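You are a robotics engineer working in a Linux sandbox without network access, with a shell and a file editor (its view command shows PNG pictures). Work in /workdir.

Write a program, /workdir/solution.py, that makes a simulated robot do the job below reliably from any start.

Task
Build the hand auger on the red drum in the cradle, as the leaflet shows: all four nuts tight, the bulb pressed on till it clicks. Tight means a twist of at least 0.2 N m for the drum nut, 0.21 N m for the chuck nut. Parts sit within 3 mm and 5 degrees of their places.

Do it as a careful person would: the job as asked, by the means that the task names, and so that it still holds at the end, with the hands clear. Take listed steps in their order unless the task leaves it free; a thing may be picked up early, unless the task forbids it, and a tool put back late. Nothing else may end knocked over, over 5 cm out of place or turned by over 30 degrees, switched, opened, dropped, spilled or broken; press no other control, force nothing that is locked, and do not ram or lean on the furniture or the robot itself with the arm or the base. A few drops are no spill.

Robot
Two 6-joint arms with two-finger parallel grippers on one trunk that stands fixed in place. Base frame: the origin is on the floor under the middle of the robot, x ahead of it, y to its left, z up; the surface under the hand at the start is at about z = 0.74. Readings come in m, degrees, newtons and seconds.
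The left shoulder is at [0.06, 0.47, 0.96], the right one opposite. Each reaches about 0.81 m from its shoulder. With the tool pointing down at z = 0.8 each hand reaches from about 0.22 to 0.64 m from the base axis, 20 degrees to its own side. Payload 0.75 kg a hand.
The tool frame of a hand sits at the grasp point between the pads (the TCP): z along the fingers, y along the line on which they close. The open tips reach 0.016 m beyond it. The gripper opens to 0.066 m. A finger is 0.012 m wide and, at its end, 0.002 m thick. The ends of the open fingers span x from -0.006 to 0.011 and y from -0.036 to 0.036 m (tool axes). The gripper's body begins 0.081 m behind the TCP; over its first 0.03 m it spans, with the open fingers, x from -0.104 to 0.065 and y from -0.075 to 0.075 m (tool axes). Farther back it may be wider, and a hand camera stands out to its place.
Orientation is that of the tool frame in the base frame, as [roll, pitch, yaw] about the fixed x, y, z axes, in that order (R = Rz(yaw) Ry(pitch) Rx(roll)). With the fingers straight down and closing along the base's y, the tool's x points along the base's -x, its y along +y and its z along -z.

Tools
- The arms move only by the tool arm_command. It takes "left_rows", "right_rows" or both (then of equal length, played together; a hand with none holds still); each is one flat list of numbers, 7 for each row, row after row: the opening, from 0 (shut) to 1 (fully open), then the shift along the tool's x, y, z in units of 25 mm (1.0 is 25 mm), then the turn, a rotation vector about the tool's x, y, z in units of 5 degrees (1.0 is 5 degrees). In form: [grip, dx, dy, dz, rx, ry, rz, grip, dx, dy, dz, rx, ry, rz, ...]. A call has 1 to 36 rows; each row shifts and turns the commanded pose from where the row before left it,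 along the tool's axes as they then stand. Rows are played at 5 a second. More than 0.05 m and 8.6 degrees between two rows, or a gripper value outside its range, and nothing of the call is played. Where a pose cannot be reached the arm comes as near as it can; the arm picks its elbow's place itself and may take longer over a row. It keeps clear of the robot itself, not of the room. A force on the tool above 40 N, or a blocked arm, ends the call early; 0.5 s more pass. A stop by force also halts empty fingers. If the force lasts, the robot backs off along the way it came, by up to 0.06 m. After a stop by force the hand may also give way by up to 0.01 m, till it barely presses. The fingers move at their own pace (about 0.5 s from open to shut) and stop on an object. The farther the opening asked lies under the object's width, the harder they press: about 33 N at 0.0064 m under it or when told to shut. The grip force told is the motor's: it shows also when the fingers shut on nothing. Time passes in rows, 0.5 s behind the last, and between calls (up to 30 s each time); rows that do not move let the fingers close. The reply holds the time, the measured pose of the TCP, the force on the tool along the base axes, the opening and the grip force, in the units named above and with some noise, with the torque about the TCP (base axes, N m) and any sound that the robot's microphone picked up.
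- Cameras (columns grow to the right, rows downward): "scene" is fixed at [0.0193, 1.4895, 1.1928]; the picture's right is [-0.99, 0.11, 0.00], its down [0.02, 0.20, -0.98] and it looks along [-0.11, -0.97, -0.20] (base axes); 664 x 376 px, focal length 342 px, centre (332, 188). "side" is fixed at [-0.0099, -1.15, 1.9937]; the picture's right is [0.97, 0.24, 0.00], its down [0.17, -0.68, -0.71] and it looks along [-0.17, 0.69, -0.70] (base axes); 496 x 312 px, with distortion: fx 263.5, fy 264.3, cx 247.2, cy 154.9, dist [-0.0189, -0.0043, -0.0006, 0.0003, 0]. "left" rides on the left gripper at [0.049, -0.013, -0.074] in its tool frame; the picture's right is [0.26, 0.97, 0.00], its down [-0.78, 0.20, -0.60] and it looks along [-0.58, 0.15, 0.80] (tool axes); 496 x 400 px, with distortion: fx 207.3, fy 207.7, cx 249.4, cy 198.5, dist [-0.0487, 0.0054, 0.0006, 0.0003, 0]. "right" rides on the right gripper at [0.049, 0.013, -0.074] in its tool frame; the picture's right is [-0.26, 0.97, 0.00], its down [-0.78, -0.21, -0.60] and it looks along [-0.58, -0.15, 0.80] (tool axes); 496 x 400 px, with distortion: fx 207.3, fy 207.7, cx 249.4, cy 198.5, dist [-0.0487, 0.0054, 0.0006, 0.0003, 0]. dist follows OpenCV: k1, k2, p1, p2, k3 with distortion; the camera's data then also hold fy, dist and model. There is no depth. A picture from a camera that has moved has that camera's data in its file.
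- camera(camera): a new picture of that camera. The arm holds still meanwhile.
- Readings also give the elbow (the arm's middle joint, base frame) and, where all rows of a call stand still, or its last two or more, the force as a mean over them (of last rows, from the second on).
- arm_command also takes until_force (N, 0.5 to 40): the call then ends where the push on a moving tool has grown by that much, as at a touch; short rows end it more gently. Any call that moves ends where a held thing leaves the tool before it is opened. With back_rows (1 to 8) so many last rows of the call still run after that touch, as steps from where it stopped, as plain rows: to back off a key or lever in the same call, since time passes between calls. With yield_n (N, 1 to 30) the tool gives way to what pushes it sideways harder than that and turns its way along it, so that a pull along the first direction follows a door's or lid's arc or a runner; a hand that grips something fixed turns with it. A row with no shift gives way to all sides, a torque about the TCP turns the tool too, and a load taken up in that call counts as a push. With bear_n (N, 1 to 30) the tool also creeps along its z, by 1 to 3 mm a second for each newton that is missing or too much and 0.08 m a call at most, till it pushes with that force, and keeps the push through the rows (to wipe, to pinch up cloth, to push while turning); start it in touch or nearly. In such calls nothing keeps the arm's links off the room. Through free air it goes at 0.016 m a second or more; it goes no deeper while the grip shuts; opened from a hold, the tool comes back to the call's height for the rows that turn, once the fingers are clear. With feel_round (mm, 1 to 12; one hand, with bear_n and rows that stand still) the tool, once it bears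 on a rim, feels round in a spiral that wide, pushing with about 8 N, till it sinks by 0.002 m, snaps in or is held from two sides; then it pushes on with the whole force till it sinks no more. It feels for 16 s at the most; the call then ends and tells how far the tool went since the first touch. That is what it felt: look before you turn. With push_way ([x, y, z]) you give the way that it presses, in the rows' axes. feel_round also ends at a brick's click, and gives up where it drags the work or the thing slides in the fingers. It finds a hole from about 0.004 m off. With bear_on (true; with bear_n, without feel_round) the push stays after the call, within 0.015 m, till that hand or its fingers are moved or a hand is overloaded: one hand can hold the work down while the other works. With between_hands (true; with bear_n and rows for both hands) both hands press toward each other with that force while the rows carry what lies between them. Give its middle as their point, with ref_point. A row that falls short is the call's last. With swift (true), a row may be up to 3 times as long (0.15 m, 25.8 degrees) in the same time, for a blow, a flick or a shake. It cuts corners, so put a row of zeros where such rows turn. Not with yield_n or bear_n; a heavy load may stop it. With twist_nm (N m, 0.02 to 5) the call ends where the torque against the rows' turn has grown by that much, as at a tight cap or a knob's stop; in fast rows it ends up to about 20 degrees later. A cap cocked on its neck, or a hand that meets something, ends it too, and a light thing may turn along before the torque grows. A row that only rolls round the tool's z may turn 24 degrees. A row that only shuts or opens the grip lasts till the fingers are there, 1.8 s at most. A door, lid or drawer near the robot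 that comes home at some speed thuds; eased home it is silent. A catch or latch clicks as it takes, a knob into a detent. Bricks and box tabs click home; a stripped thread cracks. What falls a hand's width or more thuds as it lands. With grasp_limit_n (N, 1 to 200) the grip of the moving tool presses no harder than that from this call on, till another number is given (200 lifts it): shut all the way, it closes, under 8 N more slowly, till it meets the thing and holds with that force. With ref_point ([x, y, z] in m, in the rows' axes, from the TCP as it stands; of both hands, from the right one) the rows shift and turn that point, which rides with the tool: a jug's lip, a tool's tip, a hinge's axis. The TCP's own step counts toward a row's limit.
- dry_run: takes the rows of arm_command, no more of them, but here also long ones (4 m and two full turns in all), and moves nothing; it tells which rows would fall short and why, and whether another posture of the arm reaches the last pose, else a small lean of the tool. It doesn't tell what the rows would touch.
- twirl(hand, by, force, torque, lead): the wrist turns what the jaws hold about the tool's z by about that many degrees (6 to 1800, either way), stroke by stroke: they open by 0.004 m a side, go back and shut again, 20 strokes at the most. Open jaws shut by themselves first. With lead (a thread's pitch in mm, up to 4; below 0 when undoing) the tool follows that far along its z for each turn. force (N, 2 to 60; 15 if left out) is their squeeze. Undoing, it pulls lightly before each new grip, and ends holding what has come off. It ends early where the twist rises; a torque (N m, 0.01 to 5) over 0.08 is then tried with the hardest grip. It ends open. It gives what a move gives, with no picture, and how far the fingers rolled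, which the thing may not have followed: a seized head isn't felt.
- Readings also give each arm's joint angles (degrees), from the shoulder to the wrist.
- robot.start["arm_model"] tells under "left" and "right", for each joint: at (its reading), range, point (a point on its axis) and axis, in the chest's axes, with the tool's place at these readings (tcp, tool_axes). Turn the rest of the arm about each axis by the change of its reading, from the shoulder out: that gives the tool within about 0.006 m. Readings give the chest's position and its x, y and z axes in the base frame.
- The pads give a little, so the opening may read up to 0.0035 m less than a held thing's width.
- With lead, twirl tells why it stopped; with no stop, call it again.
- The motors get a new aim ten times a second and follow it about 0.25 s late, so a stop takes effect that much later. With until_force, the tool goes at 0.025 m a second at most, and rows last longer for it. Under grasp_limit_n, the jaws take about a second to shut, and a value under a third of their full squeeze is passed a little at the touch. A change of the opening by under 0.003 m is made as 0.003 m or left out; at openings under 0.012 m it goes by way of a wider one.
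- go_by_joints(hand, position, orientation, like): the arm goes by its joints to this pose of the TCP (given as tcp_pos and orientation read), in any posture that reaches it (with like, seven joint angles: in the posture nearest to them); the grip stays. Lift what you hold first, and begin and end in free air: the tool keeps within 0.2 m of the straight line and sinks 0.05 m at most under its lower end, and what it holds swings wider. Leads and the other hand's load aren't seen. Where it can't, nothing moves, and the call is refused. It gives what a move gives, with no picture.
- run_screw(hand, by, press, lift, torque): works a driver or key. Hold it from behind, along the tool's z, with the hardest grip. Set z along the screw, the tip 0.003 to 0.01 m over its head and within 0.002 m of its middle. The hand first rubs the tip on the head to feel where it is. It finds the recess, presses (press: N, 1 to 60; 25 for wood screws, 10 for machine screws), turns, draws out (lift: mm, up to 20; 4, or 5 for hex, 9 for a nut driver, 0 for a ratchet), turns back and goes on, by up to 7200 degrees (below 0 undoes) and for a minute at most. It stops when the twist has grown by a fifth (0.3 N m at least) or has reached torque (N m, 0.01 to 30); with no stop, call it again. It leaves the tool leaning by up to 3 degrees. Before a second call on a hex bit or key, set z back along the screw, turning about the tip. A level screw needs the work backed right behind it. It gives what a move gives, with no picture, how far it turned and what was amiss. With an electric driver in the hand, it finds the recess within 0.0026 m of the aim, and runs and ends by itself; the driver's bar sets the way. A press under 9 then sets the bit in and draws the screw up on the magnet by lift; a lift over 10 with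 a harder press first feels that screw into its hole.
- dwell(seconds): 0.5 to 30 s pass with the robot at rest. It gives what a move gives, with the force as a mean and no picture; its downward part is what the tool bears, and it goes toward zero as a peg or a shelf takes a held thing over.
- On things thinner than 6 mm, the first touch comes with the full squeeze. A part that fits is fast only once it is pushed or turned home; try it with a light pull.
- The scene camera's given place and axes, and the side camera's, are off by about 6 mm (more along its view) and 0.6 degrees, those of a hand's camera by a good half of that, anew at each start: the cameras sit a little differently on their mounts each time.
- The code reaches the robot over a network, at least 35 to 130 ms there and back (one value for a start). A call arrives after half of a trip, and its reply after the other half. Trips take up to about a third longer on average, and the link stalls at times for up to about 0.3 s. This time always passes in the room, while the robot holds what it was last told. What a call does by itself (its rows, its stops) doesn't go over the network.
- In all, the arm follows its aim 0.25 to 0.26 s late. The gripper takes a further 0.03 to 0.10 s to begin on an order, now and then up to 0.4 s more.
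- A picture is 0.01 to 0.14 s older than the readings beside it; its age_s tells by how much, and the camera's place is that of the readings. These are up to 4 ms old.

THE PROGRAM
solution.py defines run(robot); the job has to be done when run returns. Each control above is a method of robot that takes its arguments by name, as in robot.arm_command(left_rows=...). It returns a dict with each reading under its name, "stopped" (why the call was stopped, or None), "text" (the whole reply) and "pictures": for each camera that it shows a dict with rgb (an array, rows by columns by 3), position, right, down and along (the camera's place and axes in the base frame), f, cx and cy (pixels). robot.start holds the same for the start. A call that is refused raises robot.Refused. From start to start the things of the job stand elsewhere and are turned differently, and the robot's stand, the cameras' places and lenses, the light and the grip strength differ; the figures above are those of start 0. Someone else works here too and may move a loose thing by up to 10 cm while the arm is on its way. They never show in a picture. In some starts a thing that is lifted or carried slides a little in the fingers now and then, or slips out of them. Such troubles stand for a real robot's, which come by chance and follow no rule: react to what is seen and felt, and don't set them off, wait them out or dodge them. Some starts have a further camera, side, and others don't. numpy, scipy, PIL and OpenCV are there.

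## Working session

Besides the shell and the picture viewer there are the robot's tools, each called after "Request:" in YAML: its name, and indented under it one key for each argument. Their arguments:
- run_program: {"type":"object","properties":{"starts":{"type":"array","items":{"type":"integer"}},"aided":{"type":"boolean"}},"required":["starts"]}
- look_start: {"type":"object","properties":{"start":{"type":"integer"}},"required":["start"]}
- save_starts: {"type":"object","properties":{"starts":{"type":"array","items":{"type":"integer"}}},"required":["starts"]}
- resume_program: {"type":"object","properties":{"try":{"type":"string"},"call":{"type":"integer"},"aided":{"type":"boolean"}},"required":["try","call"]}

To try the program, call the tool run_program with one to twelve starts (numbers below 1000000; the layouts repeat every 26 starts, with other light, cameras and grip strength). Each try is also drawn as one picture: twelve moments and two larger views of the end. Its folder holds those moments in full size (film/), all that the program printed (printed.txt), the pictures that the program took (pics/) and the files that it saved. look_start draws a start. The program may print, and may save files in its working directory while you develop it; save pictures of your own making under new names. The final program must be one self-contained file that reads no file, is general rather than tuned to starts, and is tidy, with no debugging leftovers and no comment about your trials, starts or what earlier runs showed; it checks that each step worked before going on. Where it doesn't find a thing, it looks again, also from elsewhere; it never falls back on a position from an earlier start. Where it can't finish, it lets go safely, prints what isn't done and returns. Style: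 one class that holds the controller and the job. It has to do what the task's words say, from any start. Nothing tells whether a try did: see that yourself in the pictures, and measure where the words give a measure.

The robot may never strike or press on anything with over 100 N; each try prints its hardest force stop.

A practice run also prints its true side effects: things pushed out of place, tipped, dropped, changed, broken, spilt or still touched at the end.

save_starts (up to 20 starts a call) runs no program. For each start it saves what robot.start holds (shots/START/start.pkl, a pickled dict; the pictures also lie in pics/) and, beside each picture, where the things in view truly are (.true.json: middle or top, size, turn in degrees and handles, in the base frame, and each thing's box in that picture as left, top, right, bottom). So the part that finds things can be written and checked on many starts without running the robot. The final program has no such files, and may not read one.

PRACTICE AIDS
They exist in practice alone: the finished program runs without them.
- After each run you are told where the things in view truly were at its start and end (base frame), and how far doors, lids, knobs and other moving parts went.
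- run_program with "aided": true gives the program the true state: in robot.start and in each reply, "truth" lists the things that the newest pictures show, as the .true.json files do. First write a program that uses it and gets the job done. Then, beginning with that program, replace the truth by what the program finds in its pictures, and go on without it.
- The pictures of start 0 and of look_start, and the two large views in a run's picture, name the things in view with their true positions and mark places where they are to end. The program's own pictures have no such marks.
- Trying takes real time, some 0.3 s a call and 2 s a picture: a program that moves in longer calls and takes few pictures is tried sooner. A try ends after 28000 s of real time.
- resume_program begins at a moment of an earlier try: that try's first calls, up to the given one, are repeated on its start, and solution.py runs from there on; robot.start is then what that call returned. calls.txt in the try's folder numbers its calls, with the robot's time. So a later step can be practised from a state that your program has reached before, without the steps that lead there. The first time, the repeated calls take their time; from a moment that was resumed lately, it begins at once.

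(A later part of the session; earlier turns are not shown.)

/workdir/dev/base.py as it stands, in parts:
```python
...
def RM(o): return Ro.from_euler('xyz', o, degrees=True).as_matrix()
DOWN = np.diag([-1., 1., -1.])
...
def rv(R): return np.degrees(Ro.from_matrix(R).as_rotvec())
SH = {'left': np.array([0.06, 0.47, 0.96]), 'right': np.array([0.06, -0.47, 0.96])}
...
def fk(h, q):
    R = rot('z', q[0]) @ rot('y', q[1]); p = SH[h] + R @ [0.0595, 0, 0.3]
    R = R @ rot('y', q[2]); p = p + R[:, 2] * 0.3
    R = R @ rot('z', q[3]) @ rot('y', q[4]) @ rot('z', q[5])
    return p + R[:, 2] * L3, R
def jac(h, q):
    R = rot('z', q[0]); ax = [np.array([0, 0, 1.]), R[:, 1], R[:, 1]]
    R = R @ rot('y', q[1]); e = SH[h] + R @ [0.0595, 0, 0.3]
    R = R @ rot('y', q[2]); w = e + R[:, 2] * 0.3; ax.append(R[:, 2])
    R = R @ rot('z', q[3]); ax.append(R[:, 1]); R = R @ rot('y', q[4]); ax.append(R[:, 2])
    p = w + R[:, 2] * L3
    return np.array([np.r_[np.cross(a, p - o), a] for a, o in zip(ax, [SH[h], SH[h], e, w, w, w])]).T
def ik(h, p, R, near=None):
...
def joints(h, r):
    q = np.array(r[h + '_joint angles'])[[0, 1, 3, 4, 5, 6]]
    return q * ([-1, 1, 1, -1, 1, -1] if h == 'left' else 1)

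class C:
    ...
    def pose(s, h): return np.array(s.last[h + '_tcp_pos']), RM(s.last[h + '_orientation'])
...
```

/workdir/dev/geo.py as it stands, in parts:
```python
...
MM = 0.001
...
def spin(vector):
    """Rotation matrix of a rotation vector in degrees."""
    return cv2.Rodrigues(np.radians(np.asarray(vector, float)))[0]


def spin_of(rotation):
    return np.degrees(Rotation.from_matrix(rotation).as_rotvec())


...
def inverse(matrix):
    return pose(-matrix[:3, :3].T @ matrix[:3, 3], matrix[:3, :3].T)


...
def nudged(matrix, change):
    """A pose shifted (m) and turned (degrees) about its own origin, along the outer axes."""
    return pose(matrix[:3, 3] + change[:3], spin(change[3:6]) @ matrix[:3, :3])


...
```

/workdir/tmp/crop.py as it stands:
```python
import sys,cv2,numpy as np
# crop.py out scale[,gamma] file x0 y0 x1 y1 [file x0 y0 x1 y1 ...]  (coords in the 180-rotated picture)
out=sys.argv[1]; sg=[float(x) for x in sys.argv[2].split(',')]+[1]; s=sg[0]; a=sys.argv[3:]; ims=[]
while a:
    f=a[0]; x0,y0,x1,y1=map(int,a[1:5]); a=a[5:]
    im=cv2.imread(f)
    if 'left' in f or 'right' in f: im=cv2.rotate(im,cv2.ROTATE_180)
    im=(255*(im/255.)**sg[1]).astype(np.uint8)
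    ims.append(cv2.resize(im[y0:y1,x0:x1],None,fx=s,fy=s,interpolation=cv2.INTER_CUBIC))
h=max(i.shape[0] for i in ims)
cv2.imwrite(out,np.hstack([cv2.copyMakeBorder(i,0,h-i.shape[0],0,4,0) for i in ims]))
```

```bash
cd /workdir; cat > tmp/d4.py <<'E'
import sys,time; sys.path.insert(0,'dev')
from shapefit import *
from base import joints,fk,ik,jac,SH
from scipy.optimize import least_squares
items=pickle.load(open('tmp/ditems2.pkl','rb'))
for it in items:
    it.q=ik(it.h,it.T[:3,3],it.T[:3,:3],joints(it.h,it.last)); it.J=jac(it.h,it.q)
def true(it,P):
    q=it.q+P['dq']
    q=q+P['sag'][0]*np.array([0,it.J[2,1],0,0,0,0])+P['sag'][1]*np.array([0,0,it.J[2,2],0,0,0])+P['sag'][2]*np.array([0,0,0,0,it.J[2,4],0])*3+P['gain']*(it.q-it.q0)/100
    T=pose(*fk(it.h,q))
    T=nudged(T,np.r_[P['t']*MM,P['rb']])
    return T@pose(P['tt']*MM,spin(P['rt']))
sizes=dict(dq=6,sag=3,gain=6,t=3,rb=3,tt=3,rt=3,scale=1)
def run(I,sig):
    keys=list(sig); s=np.concatenate([np.ones(sizes[k])*sig[k] for k in keys])
    def unpack(x):
        P={k:np.zeros(n) for k,n in sizes.items()}; i=0
        for k in keys: P[k]=x[i:i+sizes[k]]; i+=sizes[k]
        return P
    def res(x):
        P=unpack(x); R=[]
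        for it in I:
            pl=inverse(true(it,P)@it.M)@it.D
            R.append(np.r_[(pl[:3,3]-it.place[:3,3]*(1+P['scale']/100))*1000,it.place[:3,:3].T@spin_of(pl[:3,:3]@it.place[:3,:3].T)])
        return np.array(R)
    r=least_squares(lambda x:np.r_[(res(x)/[.4,.4,.6,.5,.5,.2]).ravel(),x/s],np.zeros(len(s)))
    return unpack(r.x),np.sqrt((res(r.x)**2).mean(0)),keys
for name,sig in [('joint',dict(dq=4,t=1,scale=2)),('rb',dict(t=10,rb=5,rt=.3,scale=2)),('rb+rt',dict(t=10,rb=5,rt=3,tt=4,scale=2)),('rb+dq',dict(t=10,rb=5,dq=3,rt=.3,scale=2)),('all',dict(t=10,rb=5,dq=3,rt=3,tt=4,sag=2,gain=2,scale=2))]:
  print(name)
  for st in (0,7,8,11,17,20):
    for h in ('left','right'):
        I=[i for i in items if i.st==st and i.h==h]
        if len(I)<8: continue
        for i in I: i.q0=np.mean([j.q for j in I],0)
        P,rms,keys=run(I,sig); print(' ',st,h[0],rms.round(2),' '.join(f'{k}{P[k].round(1)}' for k in keys))
E
time python tmp/d4.py
```

```text
joint
  0 l [0.46 0.3  0.66 0.67 0.2  0.08] dq[-1.  -0.5  0.3  2.6 -0.7  0.9] t[-1.2  2.2 -2.9] scale[1.5]
  7 l [0.5  0.43 0.63 0.73 0.23 0.12] dq[-0.  -0.3 -0.1  0.8  0.9  6. ] t[ 0.5  1.3 -3.1] scale[0.6]
  7 r [0.57 0.62 0.32 0.33 0.35 0.12] dq[ 0.1  1.2 -1.4 -2.1  3.6 -0.4] t[4.  4.7 0.2] scale[-0.5]
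  8 l [0.51 0.48 0.62 0.85 0.22 0.11] dq[ 0.5 -0.3 -0.2 -1.9 -0.6 -0.1] t[-2.5  4.1 -3.7] scale[0.6]
  8 r [0.29 0.38 0.49 0.38 0.26 0.16] dq[-0.9  0.3 -1.2  3.3  0.8  0.9] t[ 0.  -0.7 -0.1] scale[-0.2]
  11 l [0.41 0.41 0.81 0.71 0.4  0.14] dq[-1.8 -0.5  0.4  3.5 -2.   3.9] t[-2.3  2.7 -2.9] scale[0.7]
  11 r [0.38 0.63 0.51 0.26 0.67 0.17] dq[ 0.2  0.2 -0.2  0.7 -2.7  1.3] t[-3.5 -1.2  0.1] scale[-0.1]
  17 l [0.49 0.29 0.68 0.69 0.18 0.09] dq[-0.1 -0.1 -0.1  0.6  0.2  3.3] t[-0.7  2.  -2.4] scale[1.3]
  20 l [0.43 0.57 1.14 0.6  0.84 0.22] dq[ 0.9 -0.2 -0.4 -2.8 -0.5  2.3] t[-3.4  5.1 -3.8] scale[0.8]
  20 r [0.27 0.43 0.5  0.54 0.4  0.15] dq[ 0.3  0.4 -0.4 -2.2  1.9  2.8] t[3.5 4.  0. ] scale[-0.]
rb
  0 l [0.61 0.84 0.87 0.67 0.29 0.24] t[-0.7  1.2 -0.3] rb[ 2.1 -3.3 -3.4] rt[ 0.6  0.2 -1.6] scale[1.1]
  7 l [0.83 0.75 0.78 0.6  0.34 0.18] t[-0.7  5.9  3.4] rb[ 1.  -0.5 -2.9] rt[0.1 0.3 3. ] scale[1.9]
  7 r [1.63 2.66 1.49 1.3  0.66 1.14] t[ -3.2 -11.9   9.2] rb[-4.7 -1.4  2.2] rt[-0.8  1.2  2.2] scale[7.7]
  8 l [0.36 0.39 0.59 0.45 0.28 0.19] t[-1.   3.  -0.2] rb[-2.9  0.7  0.8] rt[-0.2  0.2  0.2] scale[0.3]
  8 r [0.62 1.42 0.78 1.02 1.01 0.43] t[ 3.6 -3.1  5.2] rb[ 4.3  5.3 -4.7] rt[ 0.   0.  -3.3] scale[0.3]
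  11 l [1.82 1.55 0.76 0.6  0.6  0.74] t[-0.9 -2.6 -0.7] rb[ 1.6 -4.3 -3.9] rt[0.1 0.4 2. ] scale[0.7]
  11 r [1.41 2.45 1.6  0.56 0.38 0.92] t[ 4.  18.4 -7.5] rb[ 2.4 -0.7 -0.4] rt[ 0.6 -0.2  0.9] scale[-6.5]
  17 l [0.52 0.37 0.74 0.46 0.21 0.1 ] t[-1.6  4.5  1.8] rb[ 0.4 -1.  -2.1] rt[0.2 0.4 1.3] scale[2.3]
  20 l [0.65 0.99 1.47 0.6  0.94 0.39] t[-0.7  4.6 -1.8] rb[-4.   1.9  1.2] rt[-0.7  0.   3. ] scale[-0.2]
  20 r [1.88 2.78 2.5  1.41 1.29 1.12] t[-7.1 -3.2 12.4] rb[-4.1 -2.6  4.3] rt[-0.   1.3  6.6] scale[6.1]
rb+rt
  0 l [0.65 0.59 0.61 0.56 0.62 0.18] t[-2.  -2.5  1.2] rb[ 3.1 -3.5 -3.9] rt[ 1.6 -0.3 -2.4] tt[1.7 4.4 2.6] scale[0.6]
  7 l [0.56 0.67 0.61 0.6  0.39 0.15] t[-0.3  4.3  5.3] rb[ 1.3 -0.3 -0.7] rt[ 0.6 -0.1  5.2] tt[1.3 1.5 2.2] scale[1.7]
  7 r [0.59 1.91 0.67 0.68 0.39 1.12] t[-2.1 -9.3 19.6] rb[-5.6 -0.7  3.1] rt[-0.4 -0.6  3. ] tt[ 4.  -1.3 24.9] scale[0.9]
  8 l [0.34 0.36 0.57 0.47 0.27 0.2 ] t[-0.8  2.6 -0.5] rb[-2.8  0.8  1. ] rt[-0.1  0.   0.4] tt[ 1.  -0.  -2.2] scale[1.1]
  8 r [0.46 0.9  0.96 0.94 0.82 0.43] t[ 3.9 -3.2  7.7] rb[ 4.3  6.  -6.6] rt[ 0.  -0.1 -5.6] tt[1.1 1.2 4.2] scale[-0.4]
  11 l [1.83 1.4  0.67 0.66 0.83 0.64] t[-1.7 -5.6 -0.4] rb[ 2.4 -4.4 -3. ] rt[1.3 0.2 2.9] tt[0.5 4.2 1.4] scale[0.3]
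  11 r [1.03 2.02 0.73 0.44 0.61 0.92] t[  3.6  20.1 -15. ] rb[ 3.1 -1.8  0.7] rt[0.7 0.9 2.4] tt[ -1.4   1.  -22.5] scale[-0.6]
  17 l [0.41 0.35 0.56 0.38 0.36 0.08] t[-1.1  2.1  3.7] rb[ 0.9 -0.7 -1.1] rt[ 0.7 -0.2  2.2] tt[2.  2.  3.1] scale[1.7]
  20 l [0.4  0.93 1.33 0.66 1.   0.36] t[ 0.2  5.3 -0.2] rb[-4.3  2.3  3. ] rt[-0.9 -0.2  5. ] tt[ 1.2 -1.5  0.8] scale[0.1]
  20 r [1.43 1.65 1.67 0.93 0.67 1.14] t[-7.5  0.2 20.4] rb[-4.9 -2.   4.9] rt[ 0.  -0.2  7.5] tt[ 2.  -3.7 25.6] scale[-1.1]
rb+dq
  0 l [0.29 0.27 0.52 0.34 0.22 0.11] t[ 0.8  4.6 -8.2] rb[-0.9  0.1  0.3] dq[-1.3 -1.   0.   3.1 -0.1  0.9] rt[0.1 0.3 0. ] scale[1.6]
  7 l [0.29 0.3  0.34 0.42 0.25 0.1 ] t[  6.5   5.7 -10.5] rb[-0.8  0.5  0.3] dq[-1.1 -1.3 -0.1  1.7  1.6  5.2] rt[0.1 0.3 0.1] scale[1.1]
  7 r [0.33 0.22 0.31 0.26 0.2  0.14] t[ 3.4  7.5 -0.5] rb[ 0.2  0.6 -0.2] dq[-0.1  0.7 -0.8 -2.3  3.5 -0.8] rt[ 0.   0.4 -0. ] scale[-0.1]
  8 l [0.24 0.24 0.4  0.35 0.23 0.15] t[  0.5   6.2 -12.1] rb[-1.3  0.8  0.7] dq[-0.2 -1.3 -0.2 -0.7  0.1 -0. ] rt[ 0.1  0.3 -0. ] scale[1.]
  8 r [0.21 0.35 0.36 0.25 0.09 0.15] t[ 1.9 -1.9  1.4] rb[ 0.9  0.9 -1.3] dq[-0.6  0.4 -1.2  2.8  0.7 -0.2] rt[-0.2  0.  -0. ] scale[-0.4]
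  11 l [0.33 0.28 0.66 0.48 0.42 0.12] t[-1.6  4.1 -6.4] rb[-0.8  0.2  0.2] dq[-2.  -0.9  0.3  4.  -1.6  3.8] rt[0.1 0.2 0. ] scale[1.]
  11 r [0.28 0.38 0.4  0.1  0.33 0.13] t[-13.9   0.1   4.9] rb[-0.1 -0.6  0.2] dq[-0.6  0.8 -0.7  1.  -2.8  0.7] rt[-0.   0.3  0. ] scale[1.]
  17 l [0.31 0.24 0.55 0.29 0.2  0.11] t[ 2.   6.1 -6.1] rb[-1.   0.3  0.7] dq[-0.8 -0.7 -0.1  1.2  0.5  3.3] rt[0.1 0.4 0. ] scale[1.9]
  20 l [0.27 0.59 0.91 0.44 0.72 0.25] t[ -3.4   6.1 -10.8] rb[ 0.4 -1.  -1.8] dq[ 1.1 -0.7 -0.7 -3.5  0.   0.6] rt[0.1 0.1 0. ] scale[0.8]
  20 r [0.12 0.31 0.51 0.24 0.39 0.18] t[4.1 5.7 1.5] rb[-0.5 -0.6  0.7] dq[ 0.2  0.4 -0.2 -1.8  1.9  3.4] rt[0.1 0.1 0. ] scale[-0.1]
all
  0 l [0.23 0.2  0.39 0.35 0.19 0.05] t[-4.4  5.9 -2.2] rb[-0.9  0.4  0.4] dq[-1.1 -0.1 -0.8  3.1 -0.8  0.6] rt[0.  0.1 0.6] tt[-0.1  0.3  2.8] sag[-0.7 -0.1 -0.7] gain[-0.9 -1.4  0.   0.9  0.7 -0.2] scale[0.3]
  7 l [0.27 0.28 0.36 0.42 0.24 0.07] t[ 4.2  2.9 -8.5] rb[-0.8  0.6  0.5] dq[-0.7 -1.6  0.2  1.7  1.1  2.9] rt[0.2 0.3 2.9] tt[0.1 0.5 0.6] sag[-0.6 -0.4 -0.3] gain[-0.8  0.1  0.3 -0.4  0.9 -0.2] scale[0.9]
  7 r [0.23 0.19 0.28 0.2  0.09 0.09] t[3.1 6.5 1.9] rb[-0.2  0.8 -0.3] dq[-0.1  0.9 -0.8 -2.3  3.3 -0.4] rt[-0.1  0.  -0.4] tt[ 1.9 -0.4 -0.1] sag[0.2 0.3 0.5] gain[-0.7 -0.5 -0.  -0.2  0.1 -0. ] scale[0.5]
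  8 l [0.23 0.22 0.39 0.34 0.24 0.1 ] t[  1.4   3.1 -10. ] rb[-1.8  0.4  0.8] dq[-0.  -1.2  0.4 -0.7  0.1  0.1] rt[0.1 0.2 0.1] tt[-0.   0.4  0.1] sag[ 0.4 -0.1 -0.2] gain[ 0.5  0.2  0.   0.   0.7 -0.3] scale[0.6]
  8 r [0.16 0.26 0.27 0.16 0.11 0.09] t[3.8 0.  4.7] rb[ 0.9  0.7 -1.3] dq[-0.6 -0.  -0.3  2.9  0.6 -0.1] rt[-0.2 -0.3 -0.1] tt[ 2.1  0.1 -1.1] sag[-0.  -0.1  0.4] gain[-0.1 -0.4 -0.4 -0.6  0.   0.2] scale[0.7]
  11 l [0.33 0.29 0.56 0.44 0.26 0.08] t[ 2.2 -2.5 -5.9] rb[-1.1 -0.6  0.1] dq[-1.6 -1.7  1.3  3.9 -1.4  2.1] rt[ 0.2 -0.1  2.1] tt[ 1.1  0.6 -2.1] sag[-0.3 -1.1  0.3] gain[1.6 0.9 0.  0.1 0.9 0.1] scale[1.3]
  11 r [0.16 0.2  0.32 0.13 0.15 0.06] t[-12.    6.4   3.4] rb[-0.3 -1.   0.6] dq[-0.8 -0.1  1.   1.2 -2.6  0.5] rt[-0.  -0.2  0.5] tt[ 2.2  0.2 -1.8] sag[0.4 0.  1.1] gain[ 0.3 -0.8 -1.4 -0.3 -0.9 -0.1] scale[1.4]
  17 l [0.3  0.18 0.42 0.28 0.17 0.06] t[-2.4  6.8 -0.8] rb[-0.9  0.7  0.7] dq[-0.5  0.1 -0.8  1.3  0.1  1.8] rt[0.  0.2 1.8] tt[0.3 0.2 2.6] sag[-0.3 -0.   0.1] gain[-0.9 -0.9  0.3  0.5  0.5 -0.2] scale[1.1]
  20 l [0.29 0.57 0.93 0.31 0.58 0.22] t[-12.5   4.  -13.5] rb[ 1.8 -0.2 -2.3] dq[ 1.9 -0.2 -2.3 -3.5 -0.4  0.4] rt[ 0.5 -0.2  0.4] tt[1.2 1.7 2.5] sag[ 0.4 -0.6 -1. ] gain[ 0.  -0.1 -0.1  1.4 -1.1 -0.3] scale[0.6]
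  20 r [0.12 0.25 0.41 0.2  0.37 0.09] t[4.5 6.  3.1] rb[-0.6 -0.5  0.6] dq[ 0.3  0.5 -0.5 -1.9  1.7  1.7] rt[-0.1 -0.   1.7] tt[ 1.1 -0.2 -2.6] sag[-0.2 -0.9 -0.4] gain[-0.8 -0.1 -0.2 -0.2  0.2  0.2] scale[0.5]
real	0m33.925s
user	0m33.619s
sys	0m0.484s
```

```bash
cd /workdir; P=runs/006_start0/pics; python tmp/crop.py tmp/a.png 6,0.7 $P/099_right.png 210 220 295 320 $P/096_right.png 210 215 295 310 $P/112_right.png 215 260 295 370 $P/106_right.png 215 220 290 320; python tmp/crop.py tmp/b.png 8,0.6 $P/091_left.png 210 220 256 272 $P/086_left.png 325 312 372 365 $P/091_left.png 385 238 465 305 $P/116_right.png 225 205 290 265; python -c "
import cv2,numpy as np
a=cv2.imread('tmp/a.png');b=cv2.imread('tmp/b.png');w=max(a.shape[1],b.shape[1])
cv2.imwrite('tmp/v.png',np.vstack([cv2.copyMakeBorder(i,0,0,0,w-i.shape[1],0) for i in (a,b)]))"
python tmp/crop.py tmp/a.png 4,0.7 $P/062_left.png 130 225 340 400 $P/058_left.png 150 240 350 400; python tmp/crop.py tmp/b.png 4,0.55 $P/127_right.png 165 190 300 355 $P/122_right.png 200 150 310 300 $P/053_left.png 190 235 355 400;  python -c "
import cv2,numpy as np
a=cv2.imread('tmp/a.png');b=cv2.imread('tmp/b.png');w=max(a.shape[1],b.shape[1])
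cv2.imwrite('tmp/v2.png',np.vstack([cv2.copyMakeBorder(i,0,0,0,w-i.shape[1],0) for i in (a,b)]))"
```

```text
(no output)
```

View /workdir/tmp/v.png

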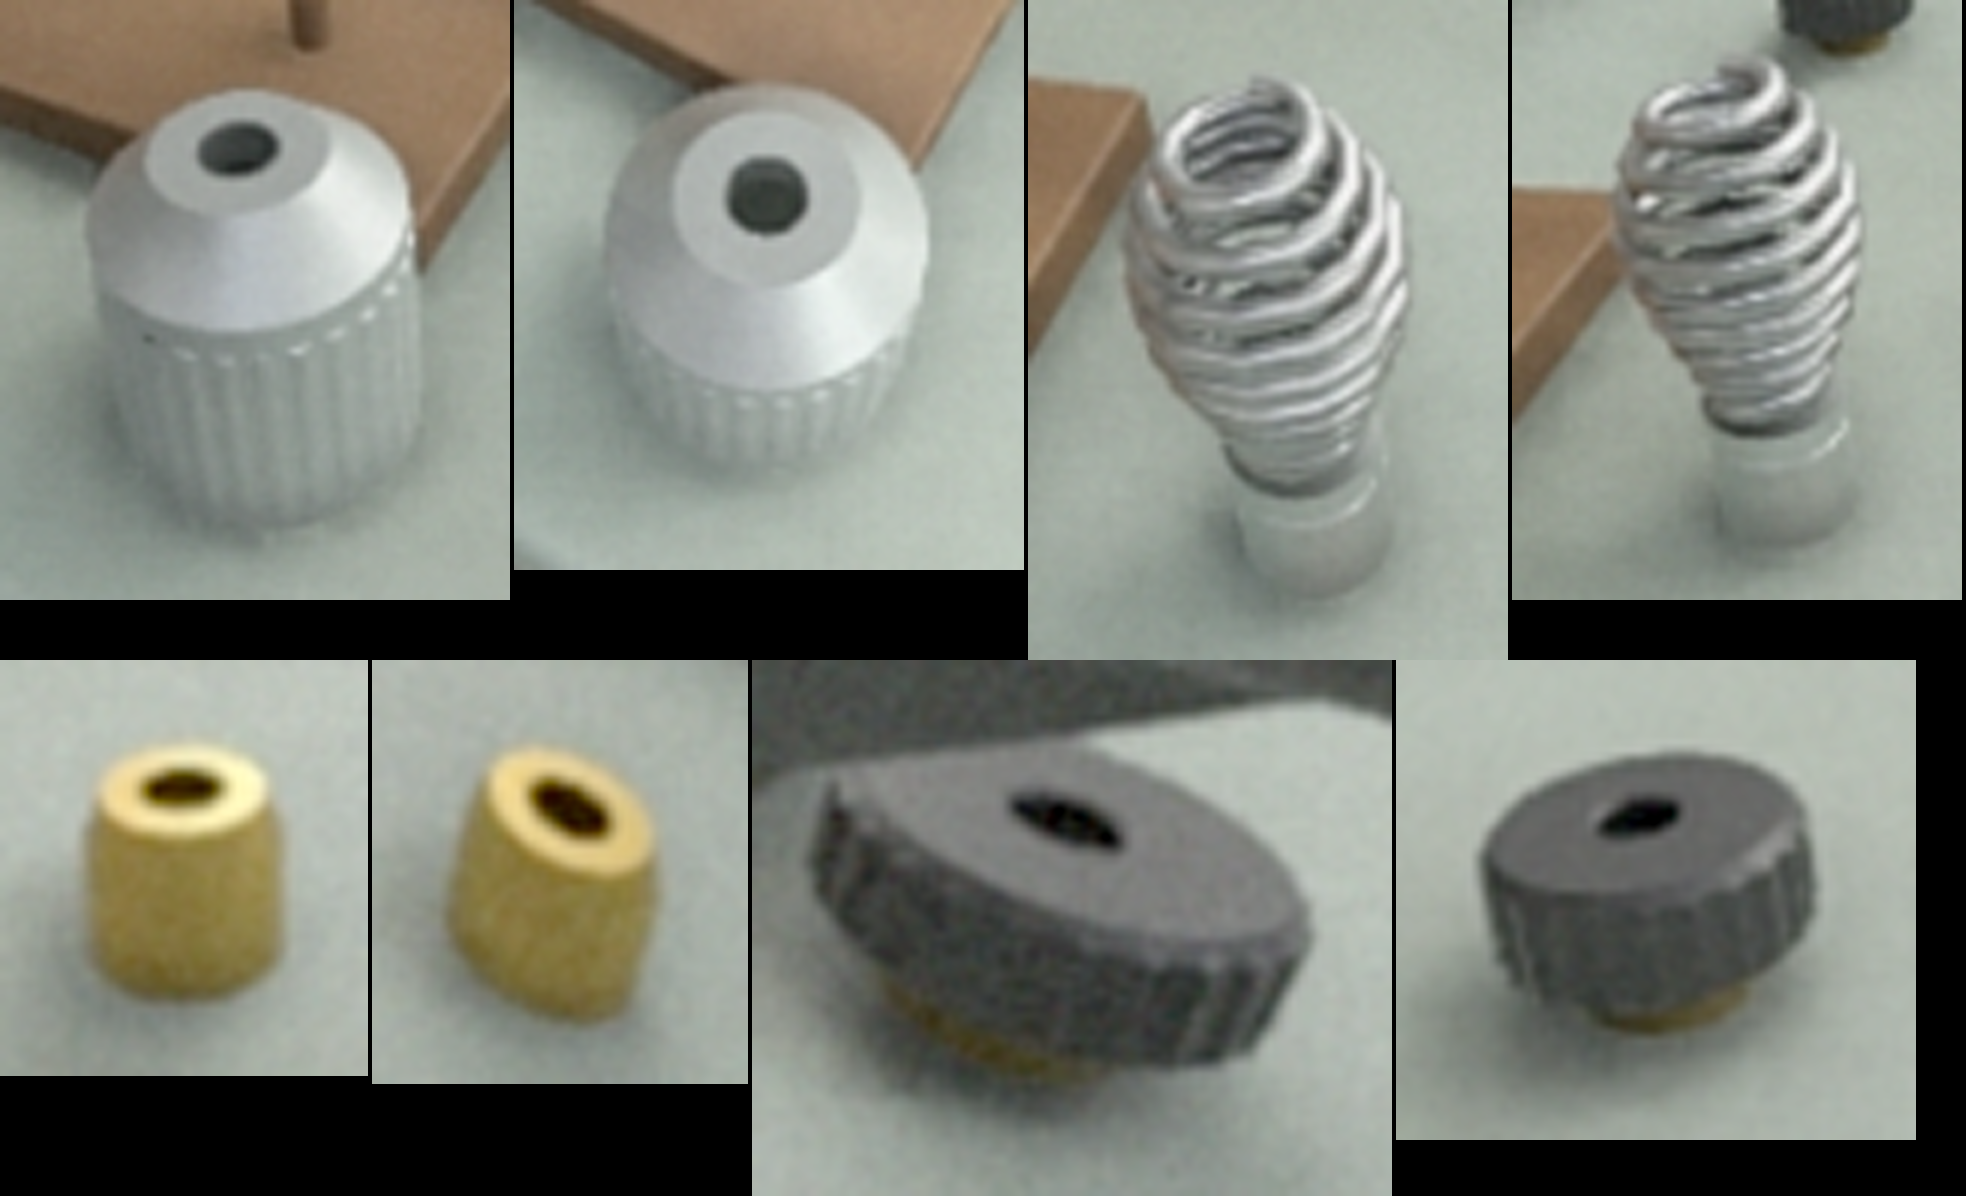

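View /workdir/tmp/v2.png

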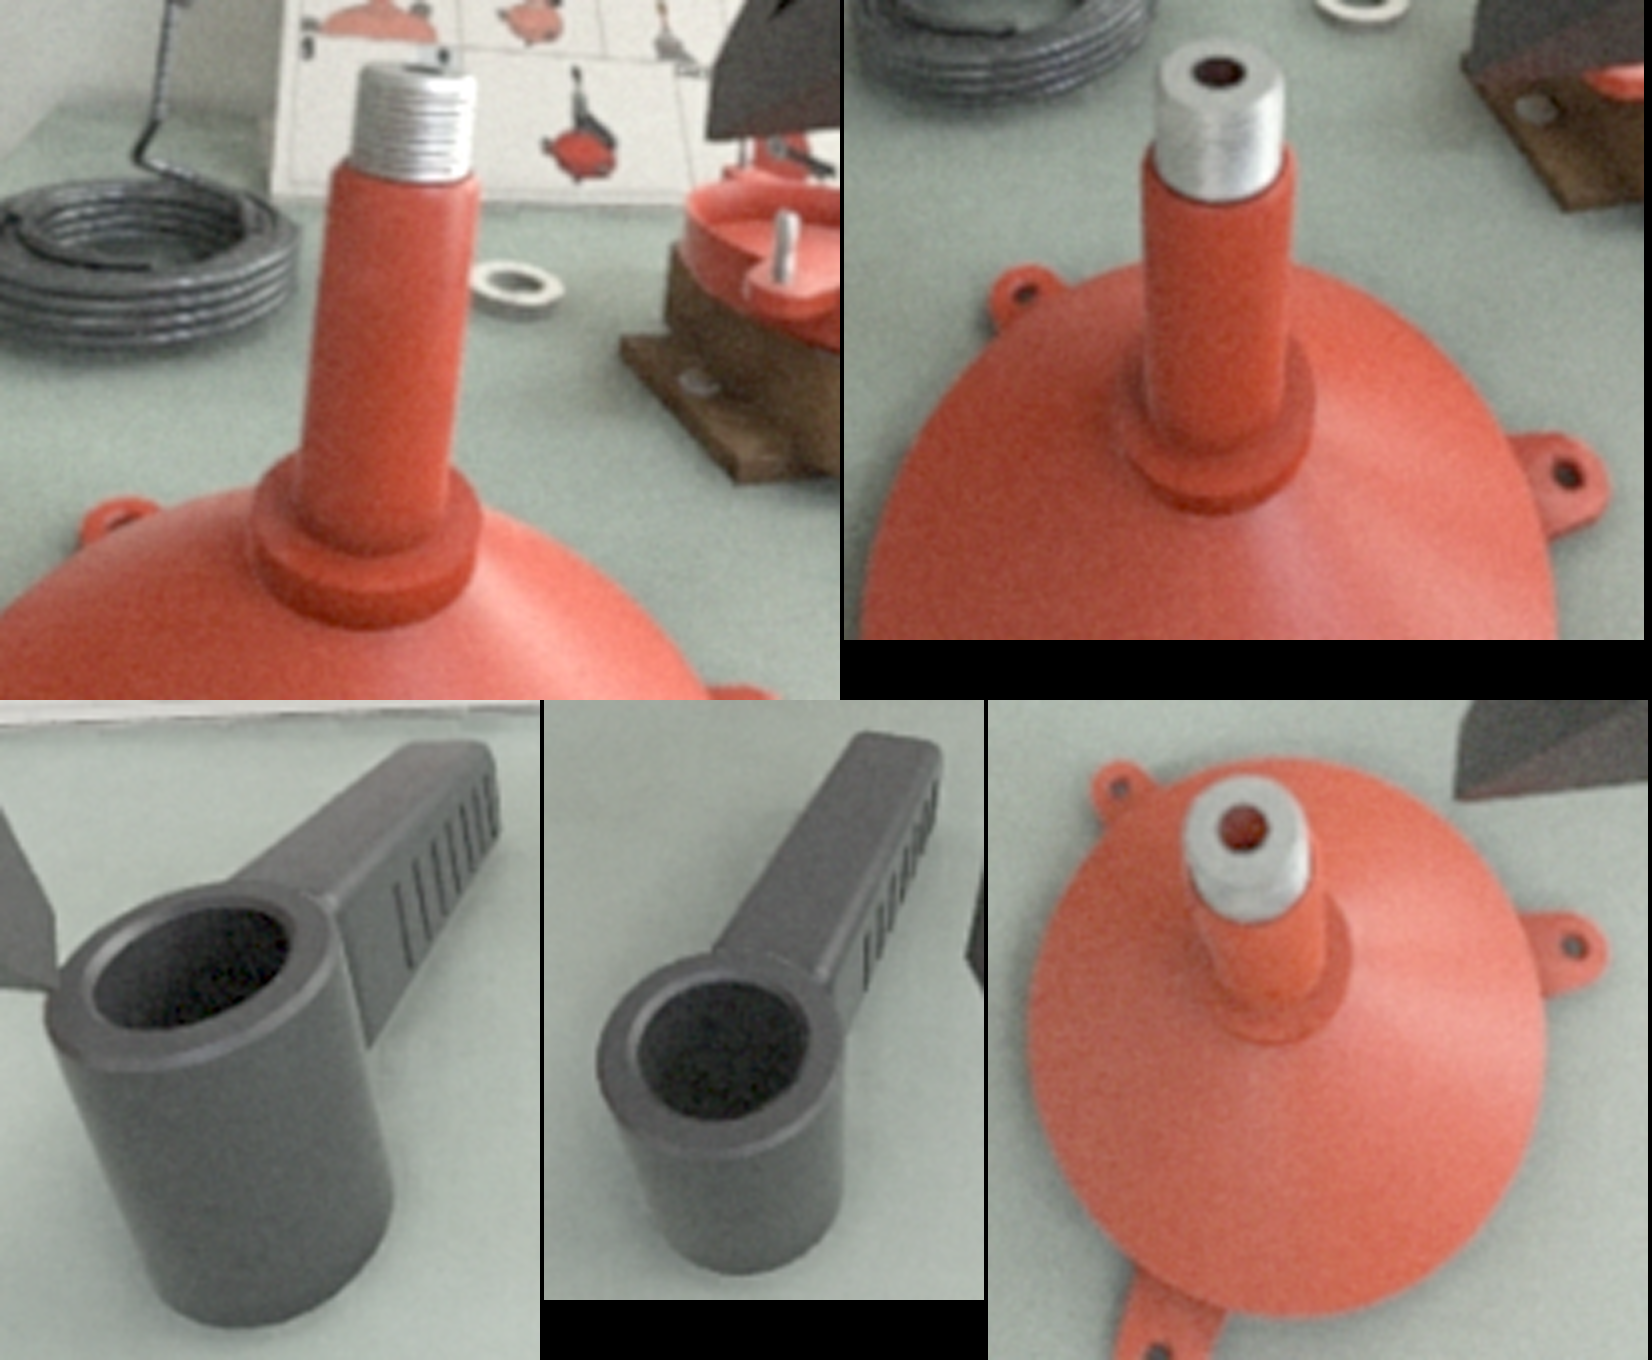

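```bash
cd /workdir; cat > tmp/j1.py <<'E'
import sys; sys.path.insert(0,'dev')
from base import *
for h in ('left','right'):
  rows=[]
  for st in (0,7,8,11,17,20):
    log,pics=pickle.load(open(f'runs/010_start{st}/log.pkl','rb'))
    prev=None
    for l in log:
        if l['h']!=h: continue
        r=l['r']; q=joints(h,r); q=ik(h,np.array(r[h+'_tcp_pos']),RM(r[h+'_orientation']),q); e=l['qc']-q
        if abs(e).max()>5: break
        J=jac(h,q); tau=J.T@np.r_[r[h+'_force'],r[h+'_ft_torque']]
        rows.append((st,e,tau,J[2],q,q-(prev if prev is not None else q),l['tag'])); prev=q
  E=np.array([r[1] for r in rows]);T=np.array([r[2] for r in rows]);G=np.array([r[3] for r in rows]);Q=np.array([r[4] for r in rows]);DQ=np.array([r[5] for r in rows]);S=np.array([r[0] for r in rows])
  print(h,len(rows))
  for j in range(6):
    A=np.c_[T[:,j],np.ones(len(T)),G[:,j]]; c=np.linalg.lstsq(A,E[:,j],rcond=None)[0]; res=E[:,j]-A@c
    print(j,'coef',c,'std e',E[:,j].std().round(3),'res',res.std().round(3),'per start',np.array([res[S==s].mean() for s in set(S)]).round(2),np.array([res[S==s].std() for s in set(S)]).round(2))
    for sg in (1,-1):
        m=sg*DQ[:,j]>1; A=np.c_[np.ones(m.sum()),G[m,j]]; c=np.linalg.lstsq(A,E[m,j],rcond=None)[0]; c2=np.linalg.lstsq(A,T[m,j],rcond=None)[0]
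        print('    dir',sg,m.sum(),'e',E[m,j].mean().round(2),c,(E[m,j]-A@c).std().round(2),'tau',T[m,j].mean().round(2),c2,(T[m,j]-A@c2).std().round(2))
E
python tmp/j1.py
```

```text
left 246
0 coef [-0.0731 -0.0195  0.    ] std e 0.209 res 0.204 per start [-0.04  0.06 -0.01  0.02 -0.03 -0.  ] [0.21 0.18 0.2  0.19 0.22 0.21]
    dir 1 107 e 0.09 [0.0903 0.    ] 0.22 tau -0.15 [-0.151  0.   ] 0.41
    dir -1 92 e -0.13 [-0.1284  0.    ] 0.13 tau 0.21 [0.2109 0.    ] 0.48
1 coef [ 0.463  -1.0521 -0.1139] std e 1.097 res 0.793 per start [-0.26 -0.31  0.01  0.35 -0.    0.21] [0.59 0.74 0.72 1.12 0.76 0.45]
    dir 1 65 e 0.35 [ 0.0161 -0.6274] 0.43 tau 2.3 [ -6.806  -16.9327] 0.6
    dir -1 71 e -1.71 [-0.0542  3.4412] 0.37 tau -0.73 [1.5554 4.7449] 0.61
2 coef [-0.0872  1.0907  2.5943] std e 0.681 res 0.571 per start [ 0.09  0.33 -0.11 -0.21 -0.09  0.  ] [0.57 0.79 0.38 0.41 0.45 0.56]
    dir 1 105 e 0.58 [2.6158 6.2726] 0.48 tau -4.28 [-2.6394  5.0787] 1.0
    dir -1 87 e -0.12 [2.5647 8.4024] 0.7 tau 4.83 [ 4.4136 -1.3198] 0.8
3 coef [-0.2842  0.1179  1.0204] std e 0.3 res 0.295 per start [ 0.21  0.02  0.05 -0.25  0.03 -0.06] [0.26 0.23 0.19 0.26 0.31 0.29]
    dir 1 88 e 0.27 [ 0.2811 -1.3662] 0.19 tau -0.09 [-0.095   0.1408] 0.17
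    dir -1 101 e -0.04 [-0.0488 -1.322 ] 0.18 tau 0.06 [ 0.062  -0.2077] 0.16
4 coef [ 0.0497 -0.1594  0.9949] std e 0.404 res 0.37 per start [ 0.13 -0.15 -0.04  0.02  0.07 -0.03] [0.33 0.46 0.31 0.3  0.33 0.39]
    dir 1 92 e -0.01 [-0.0425 -1.5056] 0.41 tau 3.35 [3.4667 5.3609] 1.29
    dir -1 102 e -0.4 [-0.5179 -4.2763] 0.34 tau -3.26 [-3.5055 -8.9605] 1.32
5 coef [-3.0156 -0.0446  0.    ] std e 0.346 res 0.325 per start [-0.08  0.03 -0.05  0.09 -0.1   0.11] [0.32 0.29 0.31 0.28 0.34 0.34]
    dir 1 97 e 0.1 [ 0.0977 -0.    ] 0.31 tau -0.02 [-0.0205  0.    ] 0.03
    dir -1 107 e -0.24 [-0.2403 -0.    ] 0.22 tau 0.02 [0.0249 0.    ] 0.03
right 116
0 coef [-0.0175  0.0782  0.    ] std e 0.251 res 0.25 per start [ 0.25  0.06 -0.03 -0.    0.27 -0.2 ] [0.47 0.21 0.18 0.14 0.1  0.18]
    dir 1 36 e 0.15 [0.1473 0.    ] 0.14 tau 0.04 [0.0353 0.    ] 1.09
    dir -1 36 e -0.11 [-0.1111  0.    ] 0.15 tau 0.06 [0.0557 0.    ] 1.31
1 coef [0.0619 1.0202 1.8129] std e 1.12 res 1.104 per start [ 0.76  0.01 -0.   -0.08  0.62 -0.37] [0.82 1.17 1.09 1.04 0.83 1.06]
    dir 1 30 e 0.62 [1.6791 1.8141] 0.34 tau 0.53 [ -6.3695 -11.7971] 1.55
    dir -1 21 e -1.61 [0.3442 3.5599] 0.33 tau -0.27 [1.6372 3.4726] 0.77
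2 coef [-0.1049 -0.4722 -0.8382] std e 0.577 res 0.467 per start [ 0.04  0.02 -0.03  0.05  0.11 -0.08] [0.14 0.55 0.52 0.41 0.33 0.46]
    dir 1 34 e 0.18 [ 0.0104 -0.4436] 0.43 tau -3.27 [-4.9525 -4.5213] 1.48
    dir -1 32 e -0.62 [-3.5642 -7.8714] 0.48 tau 4.29 [ 2.5912 -4.5462] 0.81
3 coef [-0.4281 -0.0463  2.1362] std e 0.518 res 0.484 per start [-0.57 -0.13 -0.12 -0.01 -0.11  0.47] [0.21 0.34 0.41 0.49 0.27 0.4 ]
    dir 1 37 e 0.29 [ 0.3115 -1.0162] 0.38 tau -0.1 [-0.0287 -3.2331] 0.18
    dir -1 38 e -0.22 [-0.1861  1.8829] 0.45 tau 0.06 [0.1027 2.4121] 0.18
4 coef [0.0568 0.0664 1.0115] std e 0.393 res 0.363 per start [ 0.03  0.04  0.05 -0.06  0.17 -0.1 ] [0.23 0.34 0.23 0.33 0.3  0.51]
    dir 1 37 e 0.28 [0.5065 3.7461] 0.36 tau 2.42 [  0.7839 -26.5776] 2.07
    dir -1 36 e -0.25 [-0.2551 -0.1096] 0.29 tau -1.96 [-1.1587 14.5072] 1.93
5 coef [-1.3485  0.05    0.    ] std e 0.465 res 0.46 per start [ 0.62  0.    0.13 -0.3   0.13 -0.07] [0.41 0.31 0.43 0.48 0.28 0.39]
    dir 1 36 e 0.27 [0.272 0.   ] 0.33 tau -0.02 [-0.022 -0.   ] 0.05
    dir -1 37 e -0.26 [-0.2608  0.    ] 0.25 tau 0.03 [ 0.0279 -0.    ] 0.05
```

```bash
cd /workdir; cat > tmp/j2.py <<'E'
import sys; sys.path.insert(0,'dev')
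from base import *
from scipy.optimize import least_squares
data={}
for h in ('left','right'):
  for st in (0,7,8,11,17,20):
    log,pics=pickle.load(open(f'runs/010_start{st}/log.pkl','rb'))
    s0=pickle.load(open(f'shots/{st}/start.pkl','rb'))
    p0=np.array(s0[h+'_tcp_pos']); R0=RM(s0[h+'_orientation'])
    prev=joints(h,s0); rows=[]
    for l in log:
        if l['h']!=h: continue
        r=l['r']; q=joints(h,r); q=ik(h,np.array(r[h+'_tcp_pos']),RM(r[h+'_orientation']),q); e=l['qc']-q
        if abs(e).max()>5: break
        rows.append(dict(cmd=l['cmd'],q=q,dq=q-prev,J=jac(h,q),w=np.r_[r[h+'_force'],r[h+'_ft_torque']],tag=l['tag'])); prev=q
    if len(rows)<15: continue
    def es(x):
        D=Ro.from_rotvec(np.radians(x[3:6])).as_matrix()
        return np.array([ik(h,p0+x[:3]/1000+D@(r['cmd'][0]-p0),D@r['cmd'][1],r['q'])-r['q'] for r in rows])
    DQ=np.array([r['dq'] for r in rows]); G=np.array([r['J'][2] for r in rows])
    def res(x):
        E=es(x); m=abs(DQ)>1
        return np.r_[((E-np.sign(DQ)*(x[6:12]+x[18:24]*(abs(G)-abs(G).mean(0)))-x[12:18]*G)*m).ravel(),x[12:24]*.02]
    r=least_squares(res,np.zeros(24),loss='soft_l1',f_scale=.2); x=r.x
    print(h[0],st,'d',x[:6].round(2),'R0->DOWN',rv(DOWN@R0.T).round(2),'f',x[6:12].round(2),'g',x[12:18].round(1),'fg',x[18:24].round(1),'rms',np.sqrt((r.fun[:-12].reshape(-1,6)**2).sum(0)/(abs(DQ)>1).sum(0)).round(2))
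    for r_,e in zip(rows,es(x)): r_['e']=e
    data[h,st]=rows
pickle.dump(data,open('tmp/jd.pkl','wb'))
for r in data['left',0][6:30]: print(r['tag'][:1],r['dq'].round(0),'e',r['e'].round(2),'w',r['w'],'tau',(r['J'].T@r['w']).round(1))
E
python tmp/j2.py
```

```text
l 0 d [-0.8   0.38  6.97 -0.82 -0.62 -0.04] R0->DOWN [-0.6 -0.4  0. ] f [0.16 1.08 0.34 0.21 0.13 0.25] g [ 0.   2.7  0.7  2.4 -1.2  0. ] fg [-0.  -0.1 -7.4  2.4 -4.7  0. ] rms [0.14 0.39 0.59 0.15 0.31 0.24]
l 7 d [ 1.19 -1.85  1.86 -0.31 -0.09 -0.07] R0->DOWN [-0.6 -0.4  0. ] f [0.11 0.99 0.37 0.22 0.3  0.21] g [-0.   1.1  1.8 -0.9 -3.1 -0. ] fg [ 0.   3.3  1.7  2.3 -3.3  0. ] rms [0.13 0.37 0.59 0.13 0.36 0.2 ]
l 8 d [ 0.42  0.07  6.97 -0.86 -0.65 -0.06] R0->DOWN [-0.5 -0.3 -0.1] f [0.15 1.15 0.61 0.1  0.36 0.17] g [-0.   2.3  1.6  5.1  1.9  0. ] fg [ 0.   3.   3.  -3.6  0.5  0. ] rms [0.09 0.16 0.37 0.1  0.29 0.14]
l 11 d [-0.43  0.26  2.17 -0.16 -0.38 -0.09] R0->DOWN [-0.2 -0.3  0. ] f [0.14 1.13 0.35 0.09 0.26 0.22] g [0.  2.2 0.3 1.2 1.2 0. ] fg [-0.   0.7 -3.5 -1.3 -1.4  0. ] rms [0.11 0.22 0.43 0.14 0.3  0.21]
l 17 d [-1.5   1.13  8.   -0.59 -0.63 -0.06] R0->DOWN [-0.4 -0.4  0. ] f [0.14 1.16 0.23 0.23 0.08 0.14] g [-0.   3.2 -0.2  0.8 -2.1 -0. ] fg [ 0.   1.1  0.7  3.1 -2.4  0. ] rms [0.17 0.27 0.46 0.14 0.35 0.23]
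l 20 d [ 0.05 -0.73 14.33 -1.4  -0.95  0.08] R0->DOWN [-0.8 -0.6  0.1] f [0.14 1.19 0.62 0.16 0.26 0.17] g [ 0.   2.8  2.1  0.8 -2.6  0. ] fg [-0.   0.6  0.6 -0.   2.3  0. ] rms [0.1  0.31 0.49 0.14 0.33 0.18]
r 7 d [-0.39 -1.24  6.88  0.63 -0.5   0.03] R0->DOWN [ 0.6 -0.4 -0.1] f [0.19 1.18 0.3  0.18 0.24 0.17] g [ 0.   2.1  0.6  1.3 -1.2 -0. ] fg [-0.  -0.2 -3.2  2.  -3.   0. ] rms [0.09 0.3  0.57 0.17 0.34 0.22]
r 8 d [-1.56 -1.83  4.28  0.22 -0.11  0.04] R0->DOWN [ 0.6 -0.2 -0. ] f [0.17 1.08 0.46 0.11 0.3  0.27] g [-0.   2.3 -0.9  0.3  0.1  0. ] fg [ 0.   1.3  3.3 -1.1 -1.9  0. ] rms [0.12 0.25 0.45 0.27 0.26 0.23]
r 11 d [-0.37 -0.49  6.17  0.82 -0.33 -0.03] R0->DOWN [ 0.7 -0.4 -0.1] f [0.08 1.12 0.34 0.28 0.28 0.19] g [ 0.   2.   0.4  2.   1.9 -0. ] fg [ 0.   1.2  1.3  1.1 -2.   0. ] rms [0.1  0.19 0.3  0.23 0.22 0.23]
r 20 d [-0.74 -0.75  5.1   0.06 -0.72  0.07] R0->DOWN [ 0.1 -0.6 -0. ] f [0.19 0.98 0.47 0.22 0.33 0.28] g [-0.   2.6  0.7  2.3 -3.2  0. ] fg [-0.   1.8 -3.5  2.1 -2.8  0. ] rms [0.17 0.27 0.22 0.23 0.35 0.18]
 [ 0. -0.  0.  0. -0.  0.] e [-0.16 -1.72  0.26  0.61  0.31 -0.54] w [ 5.2  -3.5  -0.9   0.01 -0.07 -0.14] tau [-0.1  1.3 -0.6  0.2 -0.6  0.1]
b [  1.  35. -49. -75.  35.  54.] e [ 0.05 -0.86  0.23 -0.03 -0.54 -0.29] w [-12.    13.9   -4.8   -0.12  -0.18  -0.02] tau [ 0.8  2.   5.4 -0.2  3.6 -0. ]
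b [ 7.  0.  2. -8. -2. 62.] e [ 0.09 -1.88 -0.1  -0.18  0.15  0.1 ] w [ 4.8  -4.5  -1.1  -0.07 -0.17 -0.01] tau [-0.2  0.4 -1.3  0.  -1.4  0. ]
b [  4.  11. -22.  -7.  16. -13.] e [ 0.02 -0.83 -0.09 -0.18 -0.29 -0.41] w [-18.4   13.8   -6.7   -0.07  -0.2   -0.04] tau [-0.5  3.2  6.1  0.   4.5  0.1]
b [ 3. -6. 11. -4. -5.  4.] e [ 0.08 -3.19  0.73  0.05 -0.41  0.04] w [ 18.5  -13.6    3.6    0.16   0.16   0.  ] tau [ 0.3 -1.3 -5.5 -0.1 -4.4 -0. ]
s [ 2.  0. -2.  3.  3.  3.] e [ 0.29 -0.55 -0.44  0.1   0.05  0.39] w [-17.3   11.1   -6.4   -0.18  -0.15   0.06] tau [-0.3  2.8  5.8 -0.   4.  -0.1]
s [-2. -0.  2. -2. -3. -3.] e [ 0.13 -3.38  1.06 -0.36 -0.37  0.25] w [ 14.6  -10.3    1.7    0.15   0.11  -0.04] tau [ 0.4 -0.4 -3.9  0.  -3.4  0. ]
s [-2. -3.  3. -3. -3. -3.] e [-0.09 -3.16  0.67 -0.06 -0.33 -0.08] w [ 17.2  -12.3    3.8    0.17   0.15  -0.06] tau [ 1.  -1.2 -5.2  0.1 -4.1  0. ]
s [ 2.  0. -2.  3.  2.  2.] e [ 0.32 -0.46 -0.8   0.14  0.55  0.49] w [-13.4    9.4   -4.4   -0.18  -0.07   0.02] tau [-0.4  1.6  4.4 -0.   3.2 -0. ]
b [ -5.   7. -15.   7.  11. -22.] e [-0.25 -0.73 -0.12  0.07 -0.17 -0.45] w [-17.1   14.9   -9.1   -0.14  -0.1   -0.01] tau [ 0.1  3.8  6.2 -0.   4.5  0. ]
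b [ -5.  -4.  13.   7. -12. -48.] e [-0.14 -2.89  0.3   0.31 -0.26 -0.25] w [ 15.9  -15.6    3.8    0.08   0.24  -0.01] tau [-0.2 -1.4 -5.4  0.1 -4.3  0. ]
b [ 6. -1.  6. -6. -4. 83.] e [ 0.32 -2.81  0.51 -0.3  -0.2   0.48] w [ 15.1  -13.2    1.6    0.25   0.17   0.02] tau [-0.3 -0.7 -4.7  0.  -3.7  0. ]
b [  5.   5. -12.  -8.  10. -20.] e [ 0.21 -0.29 -0.83 -0.2   0.07 -0.3 ] w [-18.2   12.2   -6.    -0.09  -0.22  -0.02] tau [-0.9  2.8  5.8  0.   4.3  0.1]
s [ 2.  3. -3.  3.  3.  2.] e [ 0.22 -0.   -1.24  0.14  0.37  0.34] w [-19.2   12.5   -5.6   -0.2   -0.17   0.04] tau [-0.3  2.8  5.8 -0.   4.4 -0. ]
s [-2. -1.  2. -3. -3. -3.] e [-0.15 -2.5  -0.29 -0.24  0.17 -0.07] w [ 20.2  -13.7    4.2    0.22   0.17  -0.07] tau [ 0.8 -2.1 -5.8  0.1 -4.7  0. ]
s [-2. -2.  2. -3. -2. -3.] e [-0.23 -3.33  0.81 -0.12 -0.41 -0.33] w [ 19.9  -13.9    3.4    0.22   0.17  -0.07] tau [ 1.4 -1.4 -5.4  0.2 -4.6  0. ]
s [ 2.  0. -1.  3.  2.  2.] e [ 0.15 -0.32 -1.41  0.12  0.75  0.23] w [-18.2   11.7   -5.4   -0.22  -0.1    0.05] tau [-1.1  2.5  5.6 -0.2  4.2 -0. ]
b [ -8.  -7.  14.  12. -11. -33.] e [-0.17 -2.41 -0.32  0.15  0.19 -0.2 ] w [ 15.2  -15.     2.2    0.09   0.23  -0.01] tau [-0.6 -0.9 -5.3 -0.1 -4.   0. ]
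b [-4. -9. 14.  5. -9. -9.] e [-0.5  -2.38 -0.01  0.61 -0.06 -0.57] w [ 13.1  -11.4    2.     0.12   0.22   0.  ] tau [ 0.4 -0.5 -4.6  0.4 -3.2  0. ]
b [  2.  11. -25.  -5.  20.  -8.] e [ 0.17 -0.05 -1.35 -0.19  0.48 -0.16] w [-13.9   14.2   -6.4   -0.06  -0.19  -0.05] tau [0.4 2.4 5.4 0.  4.  0. ]
b [ 10. -13.  28. -14. -21.  61.] e [ 0.31 -2.37 -0.22 -0.53  0.28  0.56] w [ 12.2  -10.6    2.4    0.22   0.17  -0.05] tau [-0.5 -0.7 -4.5 -0.3 -2.9  0. ]
s [ 3.  1. -2.  3.  3.  3.] e [ 0.21 -0.09 -1.12 -0.12  0.52  0.41] w [-12.8    6.7   -3.5   -0.18  -0.14   0.03] tau [-0.8  1.3  4.5 -0.2  2.8 -0. ]
s [-2. -1.  2. -3. -3. -3.] e [ 0.03 -2.13 -0.26 -0.56  0.07  0.33] w [13.8  -8.6   1.4   0.19  0.12 -0.07] tau [ 0.7 -0.3 -4.3  0.1 -3.   0.1]
s [-2. -3.  3. -3. -3. -2.] e [-0.03 -2.06 -0.32 -0.24  0.08 -0.23] w [ 13.5  -10.     2.9    0.23   0.14  -0.1 ] tau [ 0.5 -0.7 -4.8 -0.1 -3.1  0.1]
```

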